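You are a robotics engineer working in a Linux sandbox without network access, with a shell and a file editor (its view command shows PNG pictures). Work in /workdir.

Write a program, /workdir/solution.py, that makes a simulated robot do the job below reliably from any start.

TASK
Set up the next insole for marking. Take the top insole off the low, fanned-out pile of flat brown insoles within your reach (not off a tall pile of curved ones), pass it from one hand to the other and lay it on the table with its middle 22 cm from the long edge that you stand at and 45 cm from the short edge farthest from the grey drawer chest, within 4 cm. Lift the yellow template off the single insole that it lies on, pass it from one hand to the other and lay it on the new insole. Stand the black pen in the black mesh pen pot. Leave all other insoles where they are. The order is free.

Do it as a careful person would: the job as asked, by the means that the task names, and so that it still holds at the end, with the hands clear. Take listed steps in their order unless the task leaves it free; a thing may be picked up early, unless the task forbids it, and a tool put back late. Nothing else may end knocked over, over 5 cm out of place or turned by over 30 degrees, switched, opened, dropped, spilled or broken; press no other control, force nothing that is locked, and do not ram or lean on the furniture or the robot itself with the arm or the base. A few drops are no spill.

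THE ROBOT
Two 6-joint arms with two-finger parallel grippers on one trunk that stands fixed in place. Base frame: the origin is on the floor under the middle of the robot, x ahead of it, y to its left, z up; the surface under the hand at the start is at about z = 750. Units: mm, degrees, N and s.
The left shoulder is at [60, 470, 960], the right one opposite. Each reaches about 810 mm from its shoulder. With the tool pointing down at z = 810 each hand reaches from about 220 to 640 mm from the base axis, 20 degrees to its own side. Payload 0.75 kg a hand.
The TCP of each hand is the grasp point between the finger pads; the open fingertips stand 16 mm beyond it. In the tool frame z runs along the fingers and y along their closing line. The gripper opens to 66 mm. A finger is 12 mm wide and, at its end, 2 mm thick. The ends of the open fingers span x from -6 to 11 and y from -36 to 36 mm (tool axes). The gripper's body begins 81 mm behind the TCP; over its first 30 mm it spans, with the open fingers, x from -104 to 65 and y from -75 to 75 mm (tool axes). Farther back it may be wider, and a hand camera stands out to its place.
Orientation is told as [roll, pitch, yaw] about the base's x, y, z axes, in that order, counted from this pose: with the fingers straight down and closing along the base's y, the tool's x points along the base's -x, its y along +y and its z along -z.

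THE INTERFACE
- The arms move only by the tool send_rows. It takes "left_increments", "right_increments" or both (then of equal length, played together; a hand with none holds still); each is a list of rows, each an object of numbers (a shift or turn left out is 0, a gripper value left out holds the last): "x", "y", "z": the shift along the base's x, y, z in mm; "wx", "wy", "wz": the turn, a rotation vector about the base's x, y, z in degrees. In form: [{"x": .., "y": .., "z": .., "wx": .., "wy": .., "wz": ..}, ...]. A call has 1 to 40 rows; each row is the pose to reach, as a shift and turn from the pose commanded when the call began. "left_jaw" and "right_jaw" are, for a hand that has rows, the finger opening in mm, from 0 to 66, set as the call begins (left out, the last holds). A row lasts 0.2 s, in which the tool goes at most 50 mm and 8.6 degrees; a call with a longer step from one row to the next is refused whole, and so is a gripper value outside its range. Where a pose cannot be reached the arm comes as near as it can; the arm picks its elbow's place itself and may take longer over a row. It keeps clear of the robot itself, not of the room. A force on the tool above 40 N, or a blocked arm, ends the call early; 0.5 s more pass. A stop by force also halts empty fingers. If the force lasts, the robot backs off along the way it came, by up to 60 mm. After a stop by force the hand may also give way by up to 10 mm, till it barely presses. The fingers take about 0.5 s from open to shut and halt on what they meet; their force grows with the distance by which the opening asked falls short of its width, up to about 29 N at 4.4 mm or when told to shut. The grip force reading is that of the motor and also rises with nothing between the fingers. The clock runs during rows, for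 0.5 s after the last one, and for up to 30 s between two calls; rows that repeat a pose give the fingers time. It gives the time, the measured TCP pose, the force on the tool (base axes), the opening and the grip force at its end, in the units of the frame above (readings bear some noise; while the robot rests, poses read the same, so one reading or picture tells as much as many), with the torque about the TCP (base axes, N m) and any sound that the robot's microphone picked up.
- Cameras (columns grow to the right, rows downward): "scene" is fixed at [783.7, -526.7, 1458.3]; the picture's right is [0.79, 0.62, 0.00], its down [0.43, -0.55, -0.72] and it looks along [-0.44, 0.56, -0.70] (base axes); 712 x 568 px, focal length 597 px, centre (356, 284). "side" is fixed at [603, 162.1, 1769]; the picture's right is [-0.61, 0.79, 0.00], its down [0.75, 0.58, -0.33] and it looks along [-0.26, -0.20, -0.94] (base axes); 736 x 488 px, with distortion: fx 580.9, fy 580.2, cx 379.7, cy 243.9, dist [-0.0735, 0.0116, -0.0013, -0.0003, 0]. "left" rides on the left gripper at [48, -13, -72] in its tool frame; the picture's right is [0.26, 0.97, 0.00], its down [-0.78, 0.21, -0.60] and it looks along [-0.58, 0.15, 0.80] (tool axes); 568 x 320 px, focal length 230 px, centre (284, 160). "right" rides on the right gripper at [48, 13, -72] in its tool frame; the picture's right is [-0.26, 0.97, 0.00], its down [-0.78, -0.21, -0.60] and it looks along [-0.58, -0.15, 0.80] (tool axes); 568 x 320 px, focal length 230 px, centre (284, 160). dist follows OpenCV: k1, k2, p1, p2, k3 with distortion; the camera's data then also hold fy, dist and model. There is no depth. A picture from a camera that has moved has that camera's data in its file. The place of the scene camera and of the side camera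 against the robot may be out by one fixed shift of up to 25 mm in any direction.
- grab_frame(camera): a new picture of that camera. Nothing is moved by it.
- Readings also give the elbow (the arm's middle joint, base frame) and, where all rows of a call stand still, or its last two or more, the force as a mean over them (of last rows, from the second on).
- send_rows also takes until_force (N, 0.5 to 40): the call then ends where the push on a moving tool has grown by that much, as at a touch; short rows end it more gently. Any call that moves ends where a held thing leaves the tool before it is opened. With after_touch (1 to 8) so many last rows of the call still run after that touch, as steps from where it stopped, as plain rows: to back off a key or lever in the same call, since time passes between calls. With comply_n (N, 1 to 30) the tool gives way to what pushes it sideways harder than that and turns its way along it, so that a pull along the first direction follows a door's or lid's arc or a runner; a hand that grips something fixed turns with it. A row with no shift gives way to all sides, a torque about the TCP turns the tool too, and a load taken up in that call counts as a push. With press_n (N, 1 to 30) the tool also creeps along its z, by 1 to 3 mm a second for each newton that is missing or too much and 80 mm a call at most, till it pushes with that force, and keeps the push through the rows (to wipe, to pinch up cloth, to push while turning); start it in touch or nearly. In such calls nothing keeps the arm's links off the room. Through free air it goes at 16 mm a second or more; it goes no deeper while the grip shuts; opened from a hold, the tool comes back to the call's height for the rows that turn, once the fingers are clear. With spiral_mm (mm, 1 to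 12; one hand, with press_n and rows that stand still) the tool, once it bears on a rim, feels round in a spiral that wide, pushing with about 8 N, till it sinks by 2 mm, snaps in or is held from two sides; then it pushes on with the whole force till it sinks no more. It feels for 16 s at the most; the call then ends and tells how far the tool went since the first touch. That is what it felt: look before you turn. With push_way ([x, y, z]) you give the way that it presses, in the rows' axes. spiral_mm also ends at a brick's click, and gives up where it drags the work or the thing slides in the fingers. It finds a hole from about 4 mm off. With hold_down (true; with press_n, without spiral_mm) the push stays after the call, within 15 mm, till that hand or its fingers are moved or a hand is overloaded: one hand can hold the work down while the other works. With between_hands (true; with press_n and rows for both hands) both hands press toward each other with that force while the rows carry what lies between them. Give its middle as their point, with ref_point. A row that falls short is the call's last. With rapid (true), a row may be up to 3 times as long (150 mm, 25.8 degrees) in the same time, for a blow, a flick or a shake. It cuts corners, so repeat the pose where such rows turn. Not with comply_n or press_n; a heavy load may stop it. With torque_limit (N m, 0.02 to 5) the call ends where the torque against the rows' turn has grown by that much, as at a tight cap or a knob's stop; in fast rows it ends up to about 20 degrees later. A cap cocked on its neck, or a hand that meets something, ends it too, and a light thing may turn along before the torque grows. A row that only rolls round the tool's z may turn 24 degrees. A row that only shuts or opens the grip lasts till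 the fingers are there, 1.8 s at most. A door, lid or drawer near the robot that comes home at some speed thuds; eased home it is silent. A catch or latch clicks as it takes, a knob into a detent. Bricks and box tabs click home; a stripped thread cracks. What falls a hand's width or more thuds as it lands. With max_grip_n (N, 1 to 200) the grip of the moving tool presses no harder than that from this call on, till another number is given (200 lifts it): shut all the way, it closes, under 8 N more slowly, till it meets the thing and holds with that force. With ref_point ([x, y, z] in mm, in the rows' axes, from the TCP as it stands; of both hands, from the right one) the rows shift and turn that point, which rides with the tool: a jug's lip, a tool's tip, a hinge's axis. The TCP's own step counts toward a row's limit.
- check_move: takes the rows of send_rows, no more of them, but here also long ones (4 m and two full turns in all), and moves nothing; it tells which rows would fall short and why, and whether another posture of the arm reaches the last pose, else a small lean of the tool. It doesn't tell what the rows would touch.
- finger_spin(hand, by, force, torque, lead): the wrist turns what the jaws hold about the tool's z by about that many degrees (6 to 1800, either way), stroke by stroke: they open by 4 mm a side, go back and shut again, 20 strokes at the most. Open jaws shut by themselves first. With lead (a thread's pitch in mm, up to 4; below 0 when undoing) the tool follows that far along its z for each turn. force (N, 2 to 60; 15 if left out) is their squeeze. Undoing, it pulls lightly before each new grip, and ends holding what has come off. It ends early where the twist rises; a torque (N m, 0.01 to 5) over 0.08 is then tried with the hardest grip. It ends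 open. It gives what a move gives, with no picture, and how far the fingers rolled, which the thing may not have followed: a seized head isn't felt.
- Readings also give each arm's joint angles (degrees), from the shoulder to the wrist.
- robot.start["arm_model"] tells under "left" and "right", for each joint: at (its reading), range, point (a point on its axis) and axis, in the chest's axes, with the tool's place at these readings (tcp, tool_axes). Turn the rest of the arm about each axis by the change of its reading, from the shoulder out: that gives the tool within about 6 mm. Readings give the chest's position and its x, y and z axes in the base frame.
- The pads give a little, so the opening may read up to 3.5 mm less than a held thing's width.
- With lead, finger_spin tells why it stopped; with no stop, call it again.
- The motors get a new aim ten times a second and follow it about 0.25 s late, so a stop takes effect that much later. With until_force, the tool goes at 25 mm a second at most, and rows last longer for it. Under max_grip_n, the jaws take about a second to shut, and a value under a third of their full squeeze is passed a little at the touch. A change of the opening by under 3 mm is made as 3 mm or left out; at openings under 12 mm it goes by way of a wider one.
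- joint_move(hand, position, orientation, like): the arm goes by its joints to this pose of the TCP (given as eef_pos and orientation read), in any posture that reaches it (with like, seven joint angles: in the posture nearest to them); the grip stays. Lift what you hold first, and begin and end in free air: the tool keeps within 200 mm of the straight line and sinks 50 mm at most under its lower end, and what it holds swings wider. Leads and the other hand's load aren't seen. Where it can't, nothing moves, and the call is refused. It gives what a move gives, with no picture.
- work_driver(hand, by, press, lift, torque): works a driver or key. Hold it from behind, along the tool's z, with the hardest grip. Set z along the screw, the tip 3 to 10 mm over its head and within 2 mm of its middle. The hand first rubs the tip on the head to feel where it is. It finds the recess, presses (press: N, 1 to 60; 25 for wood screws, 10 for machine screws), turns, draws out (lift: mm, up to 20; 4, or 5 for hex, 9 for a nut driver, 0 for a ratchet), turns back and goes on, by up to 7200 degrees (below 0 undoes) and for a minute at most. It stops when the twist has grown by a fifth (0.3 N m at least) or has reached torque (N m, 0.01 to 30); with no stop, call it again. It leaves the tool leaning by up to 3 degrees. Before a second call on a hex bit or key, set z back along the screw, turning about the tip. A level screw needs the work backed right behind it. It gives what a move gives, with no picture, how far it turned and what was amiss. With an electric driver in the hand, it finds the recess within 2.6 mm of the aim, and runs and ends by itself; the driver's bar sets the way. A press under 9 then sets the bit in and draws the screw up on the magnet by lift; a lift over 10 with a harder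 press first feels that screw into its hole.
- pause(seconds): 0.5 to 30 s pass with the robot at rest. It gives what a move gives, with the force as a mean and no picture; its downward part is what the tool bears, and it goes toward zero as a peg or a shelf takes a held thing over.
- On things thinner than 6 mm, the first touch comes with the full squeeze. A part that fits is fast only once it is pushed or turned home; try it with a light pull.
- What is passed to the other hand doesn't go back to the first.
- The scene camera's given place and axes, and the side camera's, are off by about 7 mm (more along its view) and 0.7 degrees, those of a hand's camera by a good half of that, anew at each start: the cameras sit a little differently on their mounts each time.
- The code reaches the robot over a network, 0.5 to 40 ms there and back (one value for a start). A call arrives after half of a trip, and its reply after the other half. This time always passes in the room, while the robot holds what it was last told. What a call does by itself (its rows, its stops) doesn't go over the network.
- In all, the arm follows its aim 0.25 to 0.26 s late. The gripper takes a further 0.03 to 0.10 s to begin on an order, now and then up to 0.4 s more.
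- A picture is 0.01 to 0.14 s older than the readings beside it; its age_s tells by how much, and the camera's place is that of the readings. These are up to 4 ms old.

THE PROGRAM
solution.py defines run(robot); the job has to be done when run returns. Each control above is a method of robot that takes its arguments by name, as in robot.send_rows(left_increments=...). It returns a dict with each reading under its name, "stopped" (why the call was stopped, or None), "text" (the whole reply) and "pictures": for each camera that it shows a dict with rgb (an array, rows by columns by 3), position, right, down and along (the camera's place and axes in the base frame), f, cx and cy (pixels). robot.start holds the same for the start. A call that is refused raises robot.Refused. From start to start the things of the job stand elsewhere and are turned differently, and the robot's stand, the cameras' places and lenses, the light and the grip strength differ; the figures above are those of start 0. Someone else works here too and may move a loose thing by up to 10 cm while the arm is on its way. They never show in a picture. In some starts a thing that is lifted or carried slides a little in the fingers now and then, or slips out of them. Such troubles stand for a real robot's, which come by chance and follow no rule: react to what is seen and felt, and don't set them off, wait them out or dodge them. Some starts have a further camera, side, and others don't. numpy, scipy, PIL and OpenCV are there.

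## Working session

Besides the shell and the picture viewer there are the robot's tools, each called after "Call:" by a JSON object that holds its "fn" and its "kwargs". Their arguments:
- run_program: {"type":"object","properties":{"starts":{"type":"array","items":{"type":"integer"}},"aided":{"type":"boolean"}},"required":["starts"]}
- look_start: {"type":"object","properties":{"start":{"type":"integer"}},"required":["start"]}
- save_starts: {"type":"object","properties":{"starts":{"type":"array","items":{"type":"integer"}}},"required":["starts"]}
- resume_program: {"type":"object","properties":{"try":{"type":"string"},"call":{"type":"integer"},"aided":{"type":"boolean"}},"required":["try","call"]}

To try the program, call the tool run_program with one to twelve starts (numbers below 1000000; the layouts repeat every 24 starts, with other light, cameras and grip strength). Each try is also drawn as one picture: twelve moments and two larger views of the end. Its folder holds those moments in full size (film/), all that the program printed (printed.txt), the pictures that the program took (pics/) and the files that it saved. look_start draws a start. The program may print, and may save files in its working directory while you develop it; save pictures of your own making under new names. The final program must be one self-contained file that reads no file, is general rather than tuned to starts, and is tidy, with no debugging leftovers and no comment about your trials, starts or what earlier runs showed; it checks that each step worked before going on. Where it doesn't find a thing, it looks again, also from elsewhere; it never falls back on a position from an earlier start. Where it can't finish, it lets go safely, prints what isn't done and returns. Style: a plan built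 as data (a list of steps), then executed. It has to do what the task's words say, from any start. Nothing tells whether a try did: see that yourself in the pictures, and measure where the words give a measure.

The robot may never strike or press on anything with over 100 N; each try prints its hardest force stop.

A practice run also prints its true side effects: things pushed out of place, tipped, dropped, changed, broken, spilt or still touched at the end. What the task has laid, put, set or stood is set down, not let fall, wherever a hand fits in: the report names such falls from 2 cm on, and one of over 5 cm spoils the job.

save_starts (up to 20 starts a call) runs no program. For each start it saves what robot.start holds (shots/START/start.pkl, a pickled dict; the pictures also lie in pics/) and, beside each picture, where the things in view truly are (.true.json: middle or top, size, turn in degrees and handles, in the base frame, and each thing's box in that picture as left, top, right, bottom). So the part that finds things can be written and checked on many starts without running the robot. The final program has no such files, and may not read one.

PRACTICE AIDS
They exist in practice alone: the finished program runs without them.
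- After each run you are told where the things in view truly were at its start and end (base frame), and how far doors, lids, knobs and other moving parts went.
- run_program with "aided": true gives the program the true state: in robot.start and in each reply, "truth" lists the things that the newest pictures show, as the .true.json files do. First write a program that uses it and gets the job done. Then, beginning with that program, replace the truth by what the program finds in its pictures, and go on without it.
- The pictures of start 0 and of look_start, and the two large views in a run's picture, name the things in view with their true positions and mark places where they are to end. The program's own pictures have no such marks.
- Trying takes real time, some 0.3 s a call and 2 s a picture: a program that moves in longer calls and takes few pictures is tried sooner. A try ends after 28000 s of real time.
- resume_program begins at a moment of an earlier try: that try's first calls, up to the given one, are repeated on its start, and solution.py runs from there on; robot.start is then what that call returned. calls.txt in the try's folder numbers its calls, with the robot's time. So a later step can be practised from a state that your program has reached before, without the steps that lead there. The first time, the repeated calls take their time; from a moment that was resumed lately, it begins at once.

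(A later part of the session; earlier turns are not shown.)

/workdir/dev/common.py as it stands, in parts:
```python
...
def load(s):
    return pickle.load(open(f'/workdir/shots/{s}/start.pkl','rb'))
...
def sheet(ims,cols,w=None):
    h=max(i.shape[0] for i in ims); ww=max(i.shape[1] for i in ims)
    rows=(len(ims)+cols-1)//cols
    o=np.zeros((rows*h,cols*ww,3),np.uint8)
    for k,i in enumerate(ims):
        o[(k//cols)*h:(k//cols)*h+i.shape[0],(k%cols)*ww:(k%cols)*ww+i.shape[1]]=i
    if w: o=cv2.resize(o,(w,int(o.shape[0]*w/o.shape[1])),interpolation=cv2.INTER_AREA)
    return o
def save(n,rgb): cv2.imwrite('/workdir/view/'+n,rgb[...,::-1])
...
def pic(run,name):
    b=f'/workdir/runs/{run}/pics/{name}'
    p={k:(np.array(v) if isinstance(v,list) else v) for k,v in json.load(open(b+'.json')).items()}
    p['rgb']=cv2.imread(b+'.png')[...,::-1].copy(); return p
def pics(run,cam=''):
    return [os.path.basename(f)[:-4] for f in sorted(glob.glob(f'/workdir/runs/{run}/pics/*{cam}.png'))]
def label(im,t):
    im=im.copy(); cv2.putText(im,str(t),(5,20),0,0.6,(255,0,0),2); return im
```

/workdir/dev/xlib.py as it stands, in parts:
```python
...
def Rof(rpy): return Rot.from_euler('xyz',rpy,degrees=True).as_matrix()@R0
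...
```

Call:
{"fn": "run_program", "kwargs": {"starts": [1,7,16,19], "aided": true}}

```text
start 1: the program ran to its end; ended at 42 s after 39 calls; force stops 0; side effects: none; picture: runs/005_start1/film.png
truly, at the start (base frame, mm): right insole middle [460.0, 211.0, 796.0], turned 0.0 degrees; table marking spot top [550.0, -70.0, 750.0], turned -90.0 degrees; left marking template middle [365.0, 75.0, 759.0], turned -5.0 degrees; pen middle [374.0, -142.0, 755.0], turned -63.0 degrees; pen pot middle [554.0, -266.0, 799.0], turned -175.0 degrees; left insole middle [401.0, 97.0, 755.0], turned -3.0 degrees; left insole middle [460.0, 214.0, 790.0], turned 0.0 degrees; left insole middle [460.0, 219.0, 784.0], turned 0.0 degrees; left insole middle [460.0, 226.0, 778.0], turned 0.0 degrees; left insole middle [460.0, 233.0, 773.0], turned 0.0 degrees; left insole middle [460.0, 240.0, 767.0], turned 0.0 degrees; left insole middle [460.0, 247.0, 761.0], turned 0.0 degrees; left insole middle [460.0, 254.0, 756.0], turned 0.0 degrees
truly, at the end (base frame, mm): right insole middle [460.0, 211.0, 796.0], turned 0.0 degrees; table marking spot top [550.0, -70.0, 750.0], turned -90.0 degrees; left marking template middle [365.0, 75.0, 759.0], turned -5.0 degrees; pen middle [374.0, -142.0, 755.0], turned -63.0 degrees; pen pot middle [554.0, -266.0, 799.0], turned -175.0 degrees; left insole middle [401.0, 97.0, 755.0], turned -3.0 degrees; left insole middle [460.0, 214.0, 790.0], turned 0.0 degrees; left insole middle [460.0, 219.0, 784.0], turned 0.0 degrees; left insole middle [460.0, 226.0, 778.0], turned 0.0 degrees; wedge insole middle [722.0, -21.0, 774.0], turned -98.0 degrees; wedge insole middle [726.0, -32.0, 790.0],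 turned -100.0 degrees; wedge insole middle [719.0, -20.0, 759.0], turned -97.0 degrees; wedge insole middle [725.0, -24.0, 767.0], turned -95.0 degrees; wedge insole middle [730.0, -29.0, 782.0], turned -96.0 degrees; wedge insole middle [733.0, -31.0, 797.0], turned -101.0 degrees; left insole middle [460.0, 233.0, 773.0], turned 0.0 degrees
7  0.9] [-0.  -0.2 -0.3] F=[-15.9, 27.4, -4.1] open=66.0 g=0.1 stop=None
           left t=14.6 p=[383.7 -31.5 901. ] rpy=[0.0, -10.2, -0.3] err=[-1.3  3.5  1. ] [-0.  -0.2 -0.3] F=[-13.2, 24.8, -3.3] open=66.0 g=0.1 stop=None
           left t=16.2 p=[384.2 -32.7 900.6] rpy=[0.0, -10.2, -0.2] err=[-0.8  2.3  0.6] [-0.  -0.2 -0.2] F=[-7.9, 14.1, -1.2] open=44.0 g=0.0 stop=None
           left t=17.7 p=[383.7 -32.1 895.5] rpy=[0.3, -10.0, -0.3] err=[-1.3  2.9 -4.5] [ 0.3 -0.  -0.2] F=[-12.6, 21.5, -4.3] open=22.0 g=0.1 stop=None
           left t=19.0 p=[383.8 -32.3 895.6] rpy=[0.2, -10.1, -0.3] err=[-1.2  2.7 -4.4] [ 0.2 -0.1 -0.3] F=[-9.6, 16.9, -3.7] open=66.0 g=0.1 stop=None
pile       left t=21.7 p=[370.6 209.6 957.5] rpy=[0.0, 0.5, -0.3] err=[ 0.6 -1.4 -4.5] [ 0.   0.5 -0.3] F=[11.4, -11.5, -0.9] open=66.0 g=0.0 stop=None
pile       left t=23.2 p=[419.2 209.  905.8] rpy=[-0.5, 9.7, 0.1] err=[-3.6  2.   4. ] [-0.5 -0.3  0.2] F=[-15.2, 8.4, -2.9] open=66.0 g=0.0 stop=None
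pile       left t=24.6 p=[446.5 208.8 866.7] rpy=[-0.5, 10.3, 0.2] err=[-6.3  1.8  4.9] [-0.5  0.3  0.3] F=[-15.1, 8.8, 1.1] open=66.0 g=0.1 stop=None
pile       left t=25.7 p=[450.9 207.  845.8] rpy=[-0.8, 9.5, 0.0] err=[-1.9  0.   9. ] [-0.8 -0.5  0.1] F=[2.7, -2.9, 6.0] open=66.0 g=0.1 stop=None
           left t=27.0 p=[446.6 209.  882.6] rpy=[0.4, 11.8, 0.1] err=[ -6.2   2.  -14.2] [0.4 1.8 0. ] F=[-2.1, 0.2, -8.2] open=66.0 g=0.0 stop=None
tpl        left t=29.3 p=[303.3  79.3 914. ] rpy=[1.4, 1.0, 0.0] err=[ -1.7   4.3 -11. ] [ 1.4  1.  -0. ] F=[0.3, 0.7, -7.2] open=66.0 g=0.1 stop=None
tpl        left t=31.1 p=[345.   82.8 849.3] rpy=[-0.2, 9.7, 0.3] err=[-2.8  2.8  4.5] [-0.2 -0.3  0.3] F=[-12.9, 15.2, 0.0] open=66.0 g=0.0 stop=None
tpl        left t=32.4 p=[353.9  83.9 809.4] rpy=[0.1, 10.0, 0.3] err=[-3.9  3.9  4.6] [0.1 0.  0.3] F=[-12.3, 12.8, 3.7] open=66.0 g=0.0 stop=None
           left t=34.1 p=[352.9  83.8 889.5] rpy=[1.4, 11.4, 0.4] err=[ -4.9   3.8 -15.3] [1.4 1.4 0.1] F=[-1.1, -0.2, -7.5] open=66.0 g=0.0 stop=None
           left t=37.4 p=[ 331.1  419.  1004.1] rpy=[-0.9, 0.5, 0.0] err=[ 1.1 -1.   4.1] [-0.9  0.5  0. ] F=[12.1, -3.5, 1.7] open=66.0 g=0.1 stop=None
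lean       right t=40.4 p=[417.2 -64.5 892.1] rpy=[-0.1, -44.8, 15.4] err=[-1.9 -6.6  0.8] [-0.1  0.2  0.3] F=[-7.2, -11.7, 4.4] open=66.0 g=0.1 stop=None
lean       right t=41.9 p=[418.5 -60.8 826.5] rpy=[0.7, -45.5, 15.0] err=[-0.6 -2.9  5.2] [ 0.6 -0.4  0.5] F=[1.7, 3.1, 5.7] open=66.0 g=0.1 stop=None

start 7: the program ran to its end; ended at 43 s after 39 calls; force stops 0; side effects: none; picture: runs/005_start7/film.png
truly, at the start (base frame, mm): right insole middle [510.0, 261.0, 796.0], turned 0.0 degrees; table marking spot top [600.0, -20.0, 750.0], turned -90.0 degrees; left marking template middle [415.0, 125.0, 759.0], turned -5.0 degrees; pen middle [424.0, -92.0, 755.0], turned -63.0 degrees; pen pot middle [637.0, -217.0, 799.0], turned -39.0 degrees; left insole middle [451.0, 147.0, 755.0], turned -3.0 degrees; left insole middle [510.0, 264.0, 790.0], turned 0.0 degrees; left insole middle [510.0, 269.0, 784.0], turned 0.0 degrees; left insole middle [510.0, 276.0, 778.0], turned 0.0 degrees; left insole middle [510.0, 283.0, 773.0], turned 0.0 degrees; left insole middle [510.0, 290.0, 767.0], turned 0.0 degrees; left insole middle [510.0, 297.0, 761.0], turned 0.0 degrees; left insole middle [510.0, 304.0, 756.0], turned 0.0 degrees
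truly, at the end (base frame, mm): right insole middle [510.0, 261.0, 796.0], turned 0.0 degrees; table marking spot top [600.0, -20.0, 750.0], turned -90.0 degrees; left marking template middle [415.0, 125.0, 759.0], turned -5.0 degrees; pen middle [424.0, -92.0, 755.0], turned -63.0 degrees; pen pot middle [637.0, -217.0, 799.0], turned -39.0 degrees; left insole middle [451.0, 147.0, 755.0], turned -3.0 degrees; left insole middle [510.0, 264.0, 790.0], turned 0.0 degrees; left insole middle [510.0, 269.0, 784.0], turned 0.0 degrees; left insole middle [510.0, 276.0, 778.0], turned 0.0 degrees; left insole middle [510.0, 283.0, 773.0], turned 0.0 degrees; left insole middle [510.0, 290.0, 767.0], turned 0.0 degrees; left insole middle [510.0, 297.0, 761.0], turned 0.0 degrees; wedge insole middle [772.0, 29.0, 774.0], turned -98.0 degrees; wedge insole middle [776.0, 18.0, 790.0], turned -100.0 degrees; wedge insole middle [769.0, 30.0, 759.0], turned -97.0 degrees; left insole middle [510.0, 304.0, 756.0], turned 0.0 degrees
  0.1 -0.2] F=[-16.8, 21.7, -2.2] open=66.0 g=0.0 stop=None
           left t=14.4 p=[433.9  18.5 903.9] rpy=[-0.4, -9.9, -0.1] err=[-1.1  3.5  3.9] [-0.4  0.1 -0.2] F=[-13.4, 20.4, -2.5] open=66.0 g=0.1 stop=None
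           left t=15.9 p=[434.3  18.6 903.9] rpy=[-0.3, -10.0, -0.1] err=[-0.7  3.6  3.9] [-0.3  0.  -0.2] F=[-11.4, 15.9, -0.9] open=43.9 g=0.0 stop=None
           left t=17.5 p=[434.2  18.  904.3] rpy=[-0.3, -10.1, -0.1] err=[-0.8  3.   4.3] [-0.3 -0.1 -0.2] F=[-16.7, 22.8, -3.5] open=22.1 g=0.1 stop=None
           left t=19.6 p=[433.7  17.9 904.8] rpy=[-0.3, -10.0, -0.1] err=[-1.3  2.9  4.8] [-0.3  0.  -0.2] F=[-12.6, 14.6, -4.4] open=66.0 g=0.0 stop=None
pile       left t=22.3 p=[418.1 260.2 954.6] rpy=[-0.1, 0.8, 0.1] err=[-1.9 -0.8 -7.4] [-0.1  0.8  0.1] F=[14.0, -9.4, -1.0] open=66.0 g=0.0 stop=None
pile       left t=23.9 p=[468.2 258.7 909.7] rpy=[-0.6, 9.7, 0.2] err=[-4.6  1.7  7.9] [-0.6 -0.3  0.3] F=[-16.0, 7.3, -2.1] open=66.0 g=0.1 stop=None
pile       left t=25.3 p=[497.1 256.3 867.7] rpy=[-0.6, 10.2, 0.2] err=[-5.7 -0.7  5.9] [-0.6  0.2  0.3] F=[-17.1, 6.2, 1.0] open=66.0 g=0.0 stop=None
pile       left t=26.5 p=[501.2 255.6 846.2] rpy=[-0.8, 9.5, 0.2] err=[-1.6 -1.4  9.4] [-0.8 -0.5  0.3] F=[2.4, -1.9, 6.0] open=66.0 g=0.1 stop=None
           left t=27.9 p=[497.4 257.6 881.5] rpy=[0.2, 12.2, 0.0] err=[ -5.4   0.6 -15.3] [ 0.2  2.2 -0. ] F=[1.1, -1.0, -8.4] open=66.0 g=0.0 stop=None
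tpl        left t=30.2 p=[355.4 128.9 917.1] rpy=[0.9, 1.2, -0.2] err=[ 0.4  3.9 -7.9] [ 0.9  1.2 -0.2] F=[12.4, -13.3, -1.3] open=66.0 g=0.1 stop=None
tpl        left t=32.0 p=[392.2 133.1 850.6] rpy=[-0.4, 9.4, 0.1] err=[-5.6  3.1  5.8] [-0.4 -0.6  0.2] F=[-13.2, 11.3, 1.9] open=66.0 g=0.1 stop=None
tpl        left t=33.4 p=[401.5 133.8 811.4] rpy=[-0.1, 10.0, 0.0] err=[-6.3  3.8  6.6] [-0.1  0.   0. ] F=[-12.2, 9.9, 3.1] open=66.0 g=0.1 stop=None
           left t=35.2 p=[402.3 134.5 886.9] rpy=[1.0, 11.7, 0.1] err=[ -5.5   4.5 -17.9] [ 1.   1.7 -0.1] F=[1.4, -0.4, -9.0] open=66.0 g=0.0 stop=None
           left t=38.3 p=[ 329.9  418.8 1002.4] rpy=[-1.1, 0.6, 0.0] err=[-0.1 -1.2  2.4] [-1.1  0.6  0. ] F=[13.9, -3.8, 0.9] open=66.0 g=0.1 stop=None
lean       right t=41.7 p=[450.6 -12.2 890.9] rpy=[-0.4, -44.5, 15.6] err=[-3.5 -4.3 -0.4] [-0.4  0.4  0.3] F=[-6.1, -11.4, 2.6] open=66.0 g=0.0 stop=None
lean       right t=43.3 p=[452.5  -9.2 826.1] rpy=[0.5, -45.2, 15.3] err=[-1.6 -1.3  4.8] [ 0.4 -0.1  0.7] F=[1.9, 4.4, 4.4] open=66.0 g=0.0 stop=None

start 16: the program ran to its end; ended at 41 s after 39 calls; force stops 0; side effects: none; picture: runs/005_start16/film.png
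truly, at the start (base frame, mm): right insole middle [460.0, 261.0, 796.0], turned 0.0 degrees; table marking spot top [550.0, -20.0, 750.0], turned -90.0 degrees; left marking template middle [365.0, 125.0, 759.0], turned -5.0 degrees; pen middle [374.0, -92.0, 755.0], turned -63.0 degrees; pen pot middle [537.0, -261.0, 799.0], turned 174.0 degrees; left insole middle [401.0, 147.0, 755.0], turned -3.0 degrees; left insole middle [460.0, 264.0, 790.0], turned 0.0 degrees; left insole middle [460.0, 269.0, 784.0], turned 0.0 degrees; left insole middle [460.0, 276.0, 778.0], turned 0.0 degrees; left insole middle [460.0, 283.0, 773.0], turned 0.0 degrees; left insole middle [460.0, 290.0, 767.0], turned 0.0 degrees; left insole middle [460.0, 297.0, 761.0], turned 0.0 degrees; left insole middle [460.0, 304.0, 756.0], turned 0.0 degrees
truly, at the end (base frame, mm): right insole middle [460.0, 261.0, 796.0], turned 0.0 degrees; table marking spot top [550.0, -20.0, 750.0], turned -90.0 degrees; left marking template middle [365.0, 125.0, 759.0], turned -5.0 degrees; pen middle [374.0, -92.0, 755.0], turned -63.0 degrees; pen pot middle [537.0, -261.0, 799.0], turned 174.0 degrees; left insole middle [401.0, 147.0, 755.0], turned -3.0 degrees; left insole middle [460.0, 264.0, 790.0], turned 0.0 degrees; left insole middle [460.0, 269.0, 784.0], turned 0.0 degrees; left insole middle [460.0, 276.0, 778.0], turned 0.0 degrees; left insole middle [460.0, 283.0, 773.0], turned 0.0 degrees; left insole middle [460.0, 290.0, 767.0], turned 0.0 degrees; left insole middle [460.0, 297.0, 761.0], turned 0.0 degrees; left insole middle [460.0, 304.0, 756.0], turned 0.0 degrees; wedge insole middle [722.0, 29.0, 774.0], turned -98.0 degrees; wedge insole middle [726.0,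 18.0, 790.0], turned -100.0 degrees; wedge insole middle [719.0, 30.0, 759.0], turned -97.0 degrees
3  1.9] [-0.1  0.1 -0. ] F=[-10.2, 18.6, -1.1] open=66.0 g=0.1 stop=None
           left t=13.2 p=[383.5  20.  902. ] rpy=[-0.2, -9.9, 0.0] err=[-1.5  5.   2. ] [-0.2  0.1 -0. ] F=[-9.3, 16.1, 0.0] open=66.0 g=0.0 stop=None
           left t=14.8 p=[383.9  19.7 902. ] rpy=[-0.1, -10.2, 0.0] err=[-1.1  4.7  2. ] [-0.1 -0.2 -0. ] F=[-11.7, 18.4, -0.5] open=44.0 g=0.0 stop=None
           left t=16.3 p=[384.   19.4 902.2] rpy=[-0.2, -10.2, 0.0] err=[-1.   4.4  2.2] [-0.2 -0.2 -0. ] F=[-11.2, 19.3, -1.6] open=22.0 g=0.1 stop=None
           left t=17.8 p=[384.4  19.  902.4] rpy=[-0.2, -10.2, 0.0] err=[-0.6  4.   2.4] [-0.2 -0.2 -0. ] F=[-11.3, 18.0, -1.5] open=65.8 g=0.1 stop=None
pile       left t=20.6 p=[370.4 261.3 959.6] rpy=[-0.2, 0.5, 0.0] err=[ 0.4  0.3 -2.4] [-0.2  0.5  0. ] F=[12.5, -9.6, 0.6] open=65.8 g=0.0 stop=None
pile       left t=22.1 p=[419.6 258.6 907.1] rpy=[-0.5, 9.7, 0.0] err=[-3.2  1.6  5.3] [-0.5 -0.3  0.1] F=[-15.1, 6.6, -1.9] open=65.8 g=0.1 stop=None
pile       left t=23.4 p=[446.9 259.7 866.8] rpy=[-0.5, 10.2, 0.0] err=[-5.9  2.7  5. ] [-0.5  0.2  0.1] F=[-15.4, 6.2, 1.7] open=65.8 g=0.1 stop=None
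pile       left t=24.6 p=[451.5 258.6 844.7] rpy=[-0.7, 9.4, -0.1] err=[-1.3  1.6  7.9] [-0.7 -0.6  0. ] F=[2.5, -2.0, 5.0] open=65.8 g=0.1 stop=None
           left t=25.9 p=[446.7 260.2 882. ] rpy=[0.2, 11.7, 0.0] err=[ -6.1   3.2 -14.8] [ 0.2  1.7 -0. ] F=[0.5, -0.1, -8.7] open=65.8 g=0.0 stop=None
tpl        left t=28.2 p=[305.1 127.1 917.7] rpy=[0.7, 0.7, 0.0] err=[ 0.1  2.1 -7.3] [ 0.7  0.7 -0. ] F=[9.2, -12.5, -1.1] open=65.8 g=0.0 stop=None
tpl        left t=29.9 p=[343.8 133.7 849. ] rpy=[-0.2, 9.7, 0.1] err=[-4.   3.7  4.2] [-0.2 -0.3  0.1] F=[-9.9, 8.6, 1.7] open=65.8 g=0.1 stop=None
tpl        left t=31.3 p=[352.1 133.5 809.5] rpy=[-0.2, 9.7, 0.0] err=[-5.7  3.5  4.7] [-0.2 -0.3  0. ] F=[-5.3, 4.8, 4.7] open=65.8 g=0.0 stop=None
           left t=33.0 p=[351.3 133.3 891.8] rpy=[1.0, 11.2, 0.0] err=[ -6.5   3.3 -13. ] [ 1.   1.2 -0.2] F=[-1.2, 0.4, -9.6] open=65.8 g=0.1 stop=None
           left t=36.1 p=[ 332.5  419.3 1002.5] rpy=[-1.0, 0.3, 0.0] err=[ 2.5 -0.7  2.5] [-1.   0.3  0. ] F=[11.7, -3.3, 2.4] open=65.8 g=0.1 stop=None
lean       right t=39.2 p=[419.2 -11.5 891.3] rpy=[0.0, -44.6, 15.2] err=[ 0.1 -3.6 -0. ] [-0.1  0.4  0.2] F=[-8.3, -16.2, 2.2] open=66.0 g=0.1 stop=None
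lean       right t=40.8 p=[420.   -8.5 826.6] rpy=[0.5, -45.3, 15.0] err=[ 0.9 -0.6  5.3] [ 0.4 -0.2  0.4] F=[0.9, 2.5, 5.0] open=66.0 g=0.0 stop=None

start 19: the program ran to its end; ended at 43 s after 39 calls; force stops 0; side effects: none; picture: runs/005_start19/film.png
truly, at the start (base frame, mm): right insole middle [560.0, 211.0, 796.0], turned 0.0 degrees; table marking spot top [650.0, -70.0, 750.0], turned -90.0 degrees; left marking template middle [465.0, 75.0, 759.0], turned -5.0 degrees; pen middle [474.0, -142.0, 755.0], turned -63.0 degrees; pen pot middle [662.0, -287.0, 799.0], turned 73.0 degrees; left insole middle [501.0, 97.0, 755.0], turned -3.0 degrees; left insole middle [560.0, 214.0, 790.0], turned 0.0 degrees; left insole middle [560.0, 219.0, 784.0], turned 0.0 degrees; left insole middle [560.0, 226.0, 778.0], turned 0.0 degrees; left insole middle [560.0, 233.0, 773.0], turned 0.0 degrees; left insole middle [560.0, 240.0, 767.0], turned 0.0 degrees; left insole middle [560.0, 247.0, 761.0], turned 0.0 degrees; left insole middle [560.0, 254.0, 756.0], turned 0.0 degrees
truly, at the end (base frame, mm): right insole middle [560.0, 211.0, 796.0], turned 0.0 degrees; table marking spot top [650.0, -70.0, 750.0], turned -90.0 degrees; left marking template middle [465.0, 75.0, 759.0], turned -5.0 degrees; pen middle [474.0, -142.0, 755.0], turned -63.0 degrees; pen pot middle [662.0, -287.0, 799.0], turned 73.0 degrees; left insole middle [501.0, 97.0, 755.0], turned -3.0 degrees; left insole middle [560.0, 214.0, 790.0], turned 0.0 degrees; left insole middle [560.0, 219.0, 784.0], turned 0.0 degrees; left insole middle [560.0, 226.0, 778.0], turned 0.0 degrees; left insole middle [560.0, 233.0, 773.0], turned 0.0 degrees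; left insole middle [560.0, 240.0, 767.0], turned 0.0 degrees; left insole middle [560.0, 247.0, 761.0], turned 0.0 degrees; wedge insole middle [822.0, -21.0, 774.0], turned -98.0 degrees; wedge insole middle [826.0, -32.0, 790.0], turned -100.0 degrees; wedge insole middle [819.0, -20.0, 759.0], turned -97.0 degrees; left insole middle [560.0, 254.0, 756.0], turned 0.0 degrees
 -3.4] open=65.9 g=0.1 stop=None
           left t=14.6 p=[428.5  13.1 954.9] rpy=[-0.3, -6.1, -0.2] err=[-56.5  48.1  54.9] [-0.3  3.9 -0.2] F=[-10.8, 13.1, -1.8] open=65.9 g=0.0 stop=None
           left t=16.1 p=[428.8  13.4 954.9] rpy=[-0.2, -6.0, -0.2] err=[-56.2  48.4  54.9] [-0.2  4.  -0.2] F=[-8.5, 9.7, -1.4] open=44.0 g=0.1 stop=None
           left t=17.7 p=[429.   13.7 947.6] rpy=[0.3, -5.6, -0.3] err=[-56.   48.7  47.6] [ 0.3  4.4 -0.3] F=[-7.8, 9.3, -4.2] open=21.9 g=0.1 stop=None
           left t=19.6 p=[429.   13.6 942.7] rpy=[0.6, -5.4, -0.4] err=[-56.   48.6  42.7] [ 0.6  4.6 -0.3] F=[-0.8, 0.4, -2.9] open=65.6 g=0.2 stop=None
pile       left t=22.4 p=[ 415.   256.5 1009.9] rpy=[0.3, 5.1, 0.0] err=[-55.   45.5  47.9] [ 0.3  5.1 -0. ] F=[5.9, -4.2, -3.2] open=65.6 g=0.1 stop=None
pile       left t=23.9 p=[463.9 255.2 960.1] rpy=[-0.6, 13.6, 0.0] err=[-58.9  48.2  58.3] [-0.6  3.6  0.1] F=[-19.2, 8.7, -4.6] open=65.6 g=0.0 stop=None
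pile       left t=25.2 p=[493.2 254.6 920.5] rpy=[-0.5, 14.2, 0.0] err=[-59.6  47.6  58.7] [-0.5  4.2  0.1] F=[-19.8, 8.3, -3.4] open=65.6 g=0.1 stop=None
pile       left t=26.4 p=[495.  254.9 900.1] rpy=[-0.6, 13.8, -0.1] err=[-57.8  47.9  63.3] [-0.6  3.8  0. ] F=[3.0, -1.9, 4.8] open=65.6 g=0.0 stop=None
           left t=27.7 p=[493.6 255.9 940.3] rpy=[0.2, 15.6, -0.1] err=[-59.2  48.9  43.5] [ 0.2  5.6 -0.1] F=[-5.7, 2.4, -7.1] open=65.6 g=0.1 stop=None
tpl        left t=30.0 p=[349.7 122.8 970.7] rpy=[1.0, 5.2, 0.0] err=[-55.3  47.8  45.7] [ 1.   5.2 -0. ] F=[15.4, -15.9, 2.8] open=65.6 g=0.1 stop=None
tpl        left t=31.7 p=[387.8 129.3 903.3] rpy=[-0.2, 13.8, -0.1] err=[-60.   49.3  58.5] [-0.2  3.8 -0.1] F=[-15.5, 13.2, -0.7] open=65.6 g=0.1 stop=None
tpl        left t=33.1 p=[398.8 127.  867.1] rpy=[-0.5, 13.6, 0.1] err=[-59.   47.   62.3] [-0.5  3.6  0.2] F=[2.8, -2.3, 5.4] open=65.6 g=0.1 stop=None
           left t=34.8 p=[397.4 129.7 941.6] rpy=[1.3, 15.7, 0.4] err=[-60.4  49.7  36.8] [1.2 5.7 0.1] F=[0.4, -0.4, -8.3] open=65.6 g=0.1 stop=None
           left t=38.3 p=[ 276.5  465.6 1060. ] rpy=[-0.9, 4.4, -0.1] err=[-53.5  45.6  60. ] [-0.9  4.4 -0.1] F=[11.1, -1.8, 4.0] open=65.6 g=0.0 stop=None
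lean       right t=41.4 p=[503.3 -64.  890.2] rpy=[-0.1, -44.3, 15.4] err=[-0.8 -6.1 -1.1] [-0.3  0.7  0.3] F=[-10.6, -13.1, 3.1] open=65.9 g=0.1 stop=None
lean       right t=43.0 p=[504.9 -61.3 826.9] rpy=[0.6, -45.1, 14.9] err=[ 0.8 -3.4  5.6] [0.4 0.  0.3] F=[2.7, 3.2, 5.0] open=65.9 g=0.1 stop=None
```

```bash
cd /workdir/dev; python3 -c "
from common import *
r='005_start16'; print(pics(r))
def g(im): return (255*(im/255.)**0.45).astype(np.uint8)
ims=[]
for h in('right','left'):
  for n in pics(r,h)[1:4]:
    im=cv2.resize(g(pic(r,n)['rgb'][70:200,170:400]),None,fx=2.8,fy=2.8,interpolation=cv2.INTER_CUBIC); ims.append(label(im,n))
save('z.png',sheet(ims,3))
"
```

```text
['000_left', '000_right', '000_scene', '000_side', '003_right', '005_right', '008_right', '014_left', '016_left', '018_left', '022_left', '024_left', '027_left', '029_left', '032_left', '035_left', '037_left', '042_right', '044_right', '045_scene']
```

View /workdir/view/z.png

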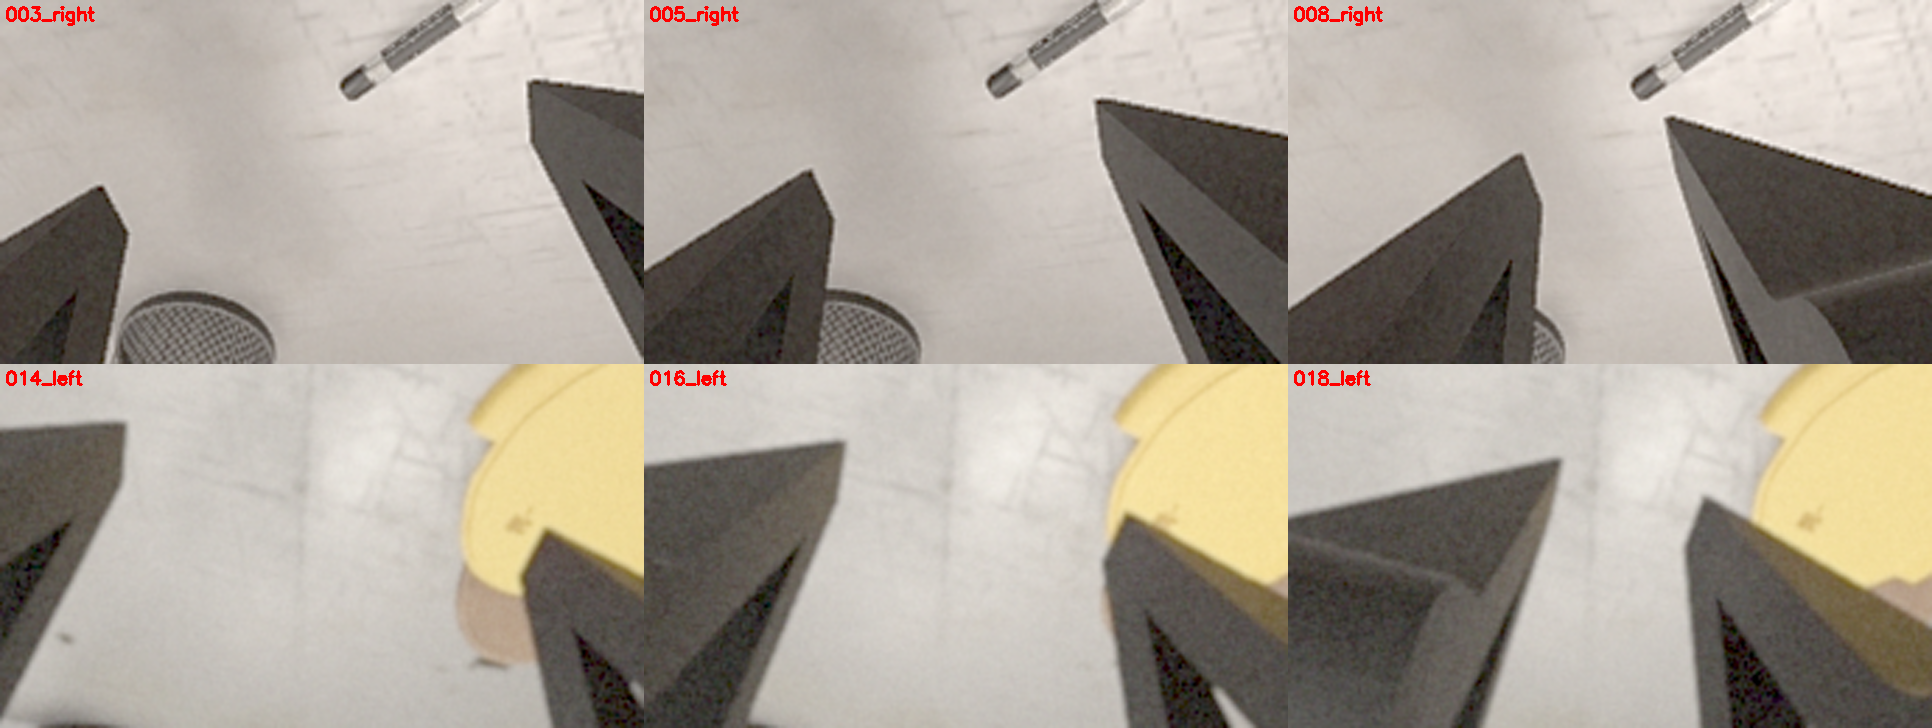

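```bash
cd /workdir/dev; cat > p1_geometry.py <<'E'
import cv2
import numpy as np
from scipy import ndimage
from scipy.interpolate import CubicSpline
from scipy.spatial.transform import Rotation

# Lengths are in mm and angles in degrees. A pose is a 4 x 4 matrix, in the base frame unless said otherwise.


# ---------------------------------------------------------------- poses

def pose(shift=(0, 0, 0), turn=(0, 0, 0)):
    """The pose with this position and this rotation vector."""
    result = np.eye(4)
    result[:3, :3] = cv2.Rodrigues(np.radians(np.asarray(turn, float)))[0]
    result[:3, 3] = shift
    return result


def shifted(x=0.0, y=0.0, z=0.0):
    return pose((x, y, z))


def turned(x=0.0, y=0.0, z=0.0):
    return pose(turn=(x, y, z))


def inverse(frame):
    result = np.eye(4)
    result[:3, :3] = frame[:3, :3].T
    result[:3, 3] = -frame[:3, :3].T @ frame[:3, 3]
    return result


def apply(frame, points):
    return np.asarray(points, float) @ frame[:3, :3].T + frame[:3, 3]


def turn_of(frame):
    return np.degrees(Rotation.from_matrix(frame[:3, :3]).as_rotvec())


def difference(start, end):
    """The shift and the turn, in base axes, that lead from one pose to another."""
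    return np.r_[end[:3, 3] - start[:3, 3], turn_of(end @ inverse(start))]


def moved(frame, step):
    """The pose after a shift and a turn about its own origin, both in base axes."""
    result = pose(turn=step[3:]) @ frame
    result[:3, 3] = frame[:3, 3] + step[:3]
    return result


def heading(frame):
    return np.degrees(np.arctan2(frame[1, 0], frame[0, 0]))


def level(position, yaw):
    return pose(position, (0, 0, yaw))


def wrapped(angle):
    return (angle + 180.0) % 360.0 - 180.0


def length(vector):
    return np.linalg.norm(vector, axis=-1)


def unit(vector):
    return vector / (length(vector)[..., None] + 1e-12)


def ramp(value, zero, one):
    return np.clip((value - zero) / (one - zero), 0.0, 1.0)

E
cat > p2_picture.py <<'E'

# ---------------------------------------------------------------- pictures

def camera_pose(data):
    frame = np.eye(4)
    axes = np.array([data["right"], data["down"], data["along"]], float).T
    frame[:3, :3] = Rotation.from_matrix(axes).as_matrix()
    frame[:3, 3] = data["position"]
    return frame


class Picture:
    """An undistorted picture and the pose of the camera that took it."""

    def __init__(self, data):
        self.focal = np.array([data["f"], data.get("fy", data["f"])], float)
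        self.centre = np.array([data["cx"], data["cy"]], float)
        self.pose = camera_pose(data)
        rgb = np.ascontiguousarray(data["rgb"], np.uint8)
        if data.get("dist") is not None:
            matrix = np.array([[self.focal[0], 0, self.centre[0]], [0, self.focal[1], self.centre[1]], [0, 0, 1]])
            rgb = cv2.undistort(rgb, matrix, np.array(data["dist"], float))
        self.rgb = cv2.GaussianBlur(rgb.astype(np.float32), (0, 0), 0.6)
        self.usable = np.ones(rgb.shape[:2], np.uint8)

    @property
    def eye(self):
        return self.pose[:3, 3]

    def project(self, points):
        local = apply(inverse(self.pose), points)
        return local[..., :2] / np.maximum(local[..., 2:], 1.0) * self.focal + self.centre

    def rays(self, pixels):
        flat = (np.asarray(pixels, float) - self.centre) / self.focal
        return unit(np.concatenate([flat, np.ones_like(flat[..., :1])], -1) @ self.pose[:3, :3].T)

    def on_plane(self, pixels, height):
        rays = self.rays(pixels)
        return self.eye + rays * ((height - self.eye[2]) / rays[..., 2:])

    def sample(self, pixels, layer=None):
        """The values at these pixels (an array of rows by columns by 2); zero outside the picture."""
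        pixels = np.clip(pixels, -9999, 9999).astype(np.float32)
        return cv2.remap(self.rgb if layer is None else layer, pixels, None, cv2.INTER_LINEAR)

    def shows(self, pixels):
        return self.sample(pixels, np.pad(self.usable[1:-1, 1:-1], 1).astype(np.float32)) > 0.99


def hues(rgb):
    """The logarithms of red over green and of green over blue, which shade leaves alone."""
    logs = np.log(rgb + 4.0)
    return logs[..., 0] - logs[..., 1], logs[..., 1] - logs[..., 2]


def brown(rgb):
    red, green = hues(rgb)
    return (ramp(red + green, 0.20, 0.36) * ramp(green, 0.62, 0.50) * ramp(red - green, 0.30, 0.18)
            * ramp(rgb[..., 0], 30, 50))


def yellow(rgb):
    red, green = hues(rgb)
    return ramp(green, 0.42, 0.58) * ramp(red, 0.50, 0.38) * ramp(rgb[..., 0], 70, 105)


def grey(rgb):
    red, green = hues(rgb)
    return ramp(np.abs(red + green - 0.05), 0.30, 0.20) * ramp(rgb[..., 1], 55, 80)


def black(rgb):
    return ramp(rgb.max(-1), 60, 30)


def find_edges(picture, pixels, normals, reach, colour):
    """Looks along each outward normal for the place where this colour ends.

    Gives the distances in pixels and, from 0 to 1, how clear each edge is."""
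    spacing, side = 0.5, 5
    half = int(reach / spacing)
    steps = np.arange(-half - side, half + side + 1) * spacing
    path = pixels[:, None] + normals[:, None] * steps[:, None]
    rgb, shown = picture.sample(path), picture.shows(path)
    match = colour(rgb)
    inner, outer, middle = slice(0, -2 * side), slice(2 * side, None), slice(side, -side)
    change = rgb[:, outer] - rgb[:, inner]
    slope = np.maximum((np.gradient(rgb, axis=1)[:, middle] * unit(change)).sum(-1), 0)
    clarity = match[:, inner] * (1 - match[:, outer]) * shown[:, inner] * shown[:, outer] * ramp(length(change), 8, 35)
    score = slope / (length(change) + 30) * clarity * np.exp(-0.5 * (steps[middle] / (reach + 1)) ** 2)
    rows, best = np.arange(len(pixels)), np.clip(score.argmax(1), 1, 2 * half - 1)
    before, peak, after = (slope[rows, best + k] for k in (-1, 0, 1))
    fraction = np.clip(0.5 * (before - after) / np.minimum(before - 2 * peak + after, -1e-6), -1, 1)
    return steps[middle][best] + fraction * spacing, clarity[rows, best] * (score[rows, best] > 0.03)

E
cat > fingers.py <<'E'
from common import *
exec(open('p1_geometry.py').read()); exec(open('p2_picture.py').read())
from xlib import Rof
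from scipy.optimize import least_squares
np.set_printoptions(precision=2,suppress=True,linewidth=200)
def tool(o,h):
    T=np.eye(4); T[:3,:3]=Rof(o[h+'_orientation']); T[:3,3]=o[h+'_eef_pos']; return T
NOM={}
for h in('left','right'):
    L=[inverse(tool(d,h))@camera_pose(d['pictures'][h]) for d in map(load,range(40))]
    NOM[h]=pose(np.mean([l[:3,3] for l in L],0),np.degrees(Rotation.from_matrix([l[:3,:3] for l in L]).mean().as_rotvec()))
    if __name__=='__main__': print(h,NOM[h][:3,3],turn_of(NOM[h]),np.std([l[:3,3] for l in L],0))
def model(g,op):
    B=np.array([g[0],g[1],g[2]]);C=np.array([g[3],g[4],g[5]]);A=B+[g[6],g[7],-25];Dd=C+[g[8],g[9],-25]
    P=[];T=[];S=[]
    for s in(1,-1):
        V=[(v+[0,op/2,0])*[1,s,1] for v in(A,B,C,Dd)]
        for (a,b),f in zip(zip(V,V[1:]),(np.linspace(0,.9,9),np.linspace(.25,.75,5),np.linspace(.15,1,9))):
            P+=[a+(b-a)*k for k in f];T+=[unit(b-a)]*len(f);S+=[s]*len(f)
    return np.array(P),np.array(T),np.array(S)
def pn(p,g,op):
    P,T,S=model(g,op);u=p.project(P);t=unit(p.project(P+T)-u);return u,np.c_[t[:,1],-t[:,0]]*-S[:,None]
if __name__=='__main__':
    V=[]
    for r in('005_start1','005_start7','005_start16','005_start19'):
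        for h in NOM: V.append((h,[(Picture(pic(r,n)),op) for n,op in zip(pics(r,h)[1:4],(66,44,22))]))
    for s in range(20):
        V.append(('right',[(Picture(load(s)['pictures']['right']),66)]))
    g=np.array([6,0,16,-5,0,16,8,8,-8,0.]);M=np.zeros((len(V),6))
    def dark(rgb): return ramp(rgb.max(-1),75,45)
    for reach in(25,20,14,8,4,3,2,2):
        obs=[]
        for i,(h,L) in enumerate(V):
            for p,op in L:
                p.pose=moved(NOM[h],M[i]);u,n=pn(p,g,op);d,w=find_edges(p,u,n,reach,dark);obs.append((i,h,p,op,u+n*d[:,None],w))
        def res(x):
            r=[]
            for i,h,p,op,e,w in obs:
                p.pose=moved(NOM[h],x[10+6*i:16+6*i]);u,n=pn(p,x[:10],op);r.append(((e-u)*n).sum(1)*w/.3)
            return np.r_[np.concatenate(r),(x[10:].reshape(-1,6)/[2.5,2.5,2.5,.25,.25,.25]).ravel(),(x[:10]-g)/10]
        S=np.zeros((len(res(np.r_[g,M.ravel()])),10+M.size));S[:,:10]=1
        for k,o in enumerate(obs): S[46*k:46*k+46,10+6*o[0]:16+6*o[0]]=1
        S[46*len(obs):-10,10:]=np.eye(M.size)
        r=least_squares(res,np.r_[g,M.ravel()],loss='soft_l1',f_scale=max(2,reach/2),jac_sparsity=S,max_nfev=12,x_scale='jac');g=r.x[:10];M=r.x[10:].reshape(-1,6)
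        print(reach,g,np.median(np.abs(r.fun[:46*len(obs)]))*.3,np.mean([o[5].mean() for o in obs]))
    print(M[:10],M.mean(0),M.std(0))
    ims=[]
    for i,h,p,op,e,w in obs[12:18]:
        p.pose=moved(NOM[h],M[i]);u,n=pn(p,g,op);im=cv2.resize((255*(p.rgb/255)**.5).astype(np.uint8),None,fx=2,fy=2)
        for a,b in zip(u,n): cv2.line(im,tuple((a*2+.5).astype(int)),tuple(((a+b*3)*2+.5).astype(int)),(255,0,0))
        ims.append(im[100:500,270:870])
    save('z.png',sheet(ims,3))
E
time python3 fingers.py
```

```text
left [ 48.26 -12.82 -72.63] [-31.16 -23.98  72.42] [0.33 0.28 0.15]
right [ 48.23  12.76 -72.28] [-25.67 -33.38 100.77] [0.36 0.3  0.17]
25 [ 6.09  0.06 19.05 -3.46  0.34 11.25  5.73  9.68 -8.1   2.14] 0.2234450443547772 0.969706
20 [ 9.56  0.27 16.33 -0.42  0.02 15.68  4.5  12.36 -8.88  2.34] 0.12668083360146462 0.9432188
14 [ 9.51  0.32 16.53 -0.42 -0.01 15.62  4.68 11.85 -8.95  2.43] 0.1073520259120102 0.978116
8 [ 9.51  0.31 16.54 -0.42 -0.02 15.56  4.63 11.99 -9.03  2.49] 0.1009583551017711 0.97726727
4 [ 9.51  0.3  16.5  -0.42 -0.03 15.52  4.63 12.01 -9.07  2.51] 0.09832952231465704 0.9752706
3 [ 9.52  0.29 16.48 -0.43 -0.03 15.53  4.63 11.99 -9.04  2.5 ] 0.09645232812047237 0.9747833
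2 [ 9.51  0.29 16.48 -0.41 -0.04 15.52  4.63 12.01 -9.09  2.52] 0.09887352121850293 0.97434235
2 [ 9.52  0.29 16.46 -0.42 -0.03 15.53  4.63 12.   -9.09  2.52] 0.09881519714842416 0.9740956
[[-1.74  0.62 -1.03 -0.33 -0.21 -0.43]
 [-0.24  1.32 -1.02  0.14  0.06 -0.02]
 [ 3.23 -3.45 -3.74  0.43 -0.04 -0.4 ]
 [-5.02  2.33  2.69 -0.14 -0.35  0.02]
 [-0.72 -1.56 -3.25  0.07  0.56  0.03]
 [ 3.19  0.57 -0.32 -0.27 -0.32  0.06]
 [ 1.41 -1.5  -0.58  0.07 -0.15  0.1 ]
 [-0.18 -0.88 -3.19  0.02  0.09  0.07]
 [ 2.19  1.02 -1.99  0.13  0.01  0.52]
 [-0.23  1.3  -0.92  0.11  0.05 -0.02]] [-0.05  0.18 -0.02  0.03  0.    0.13] [3.04 1.9  3.03 0.17 0.22 0.24]
real	0m22.621s
user	0m21.976s
sys	0m0.390s
```

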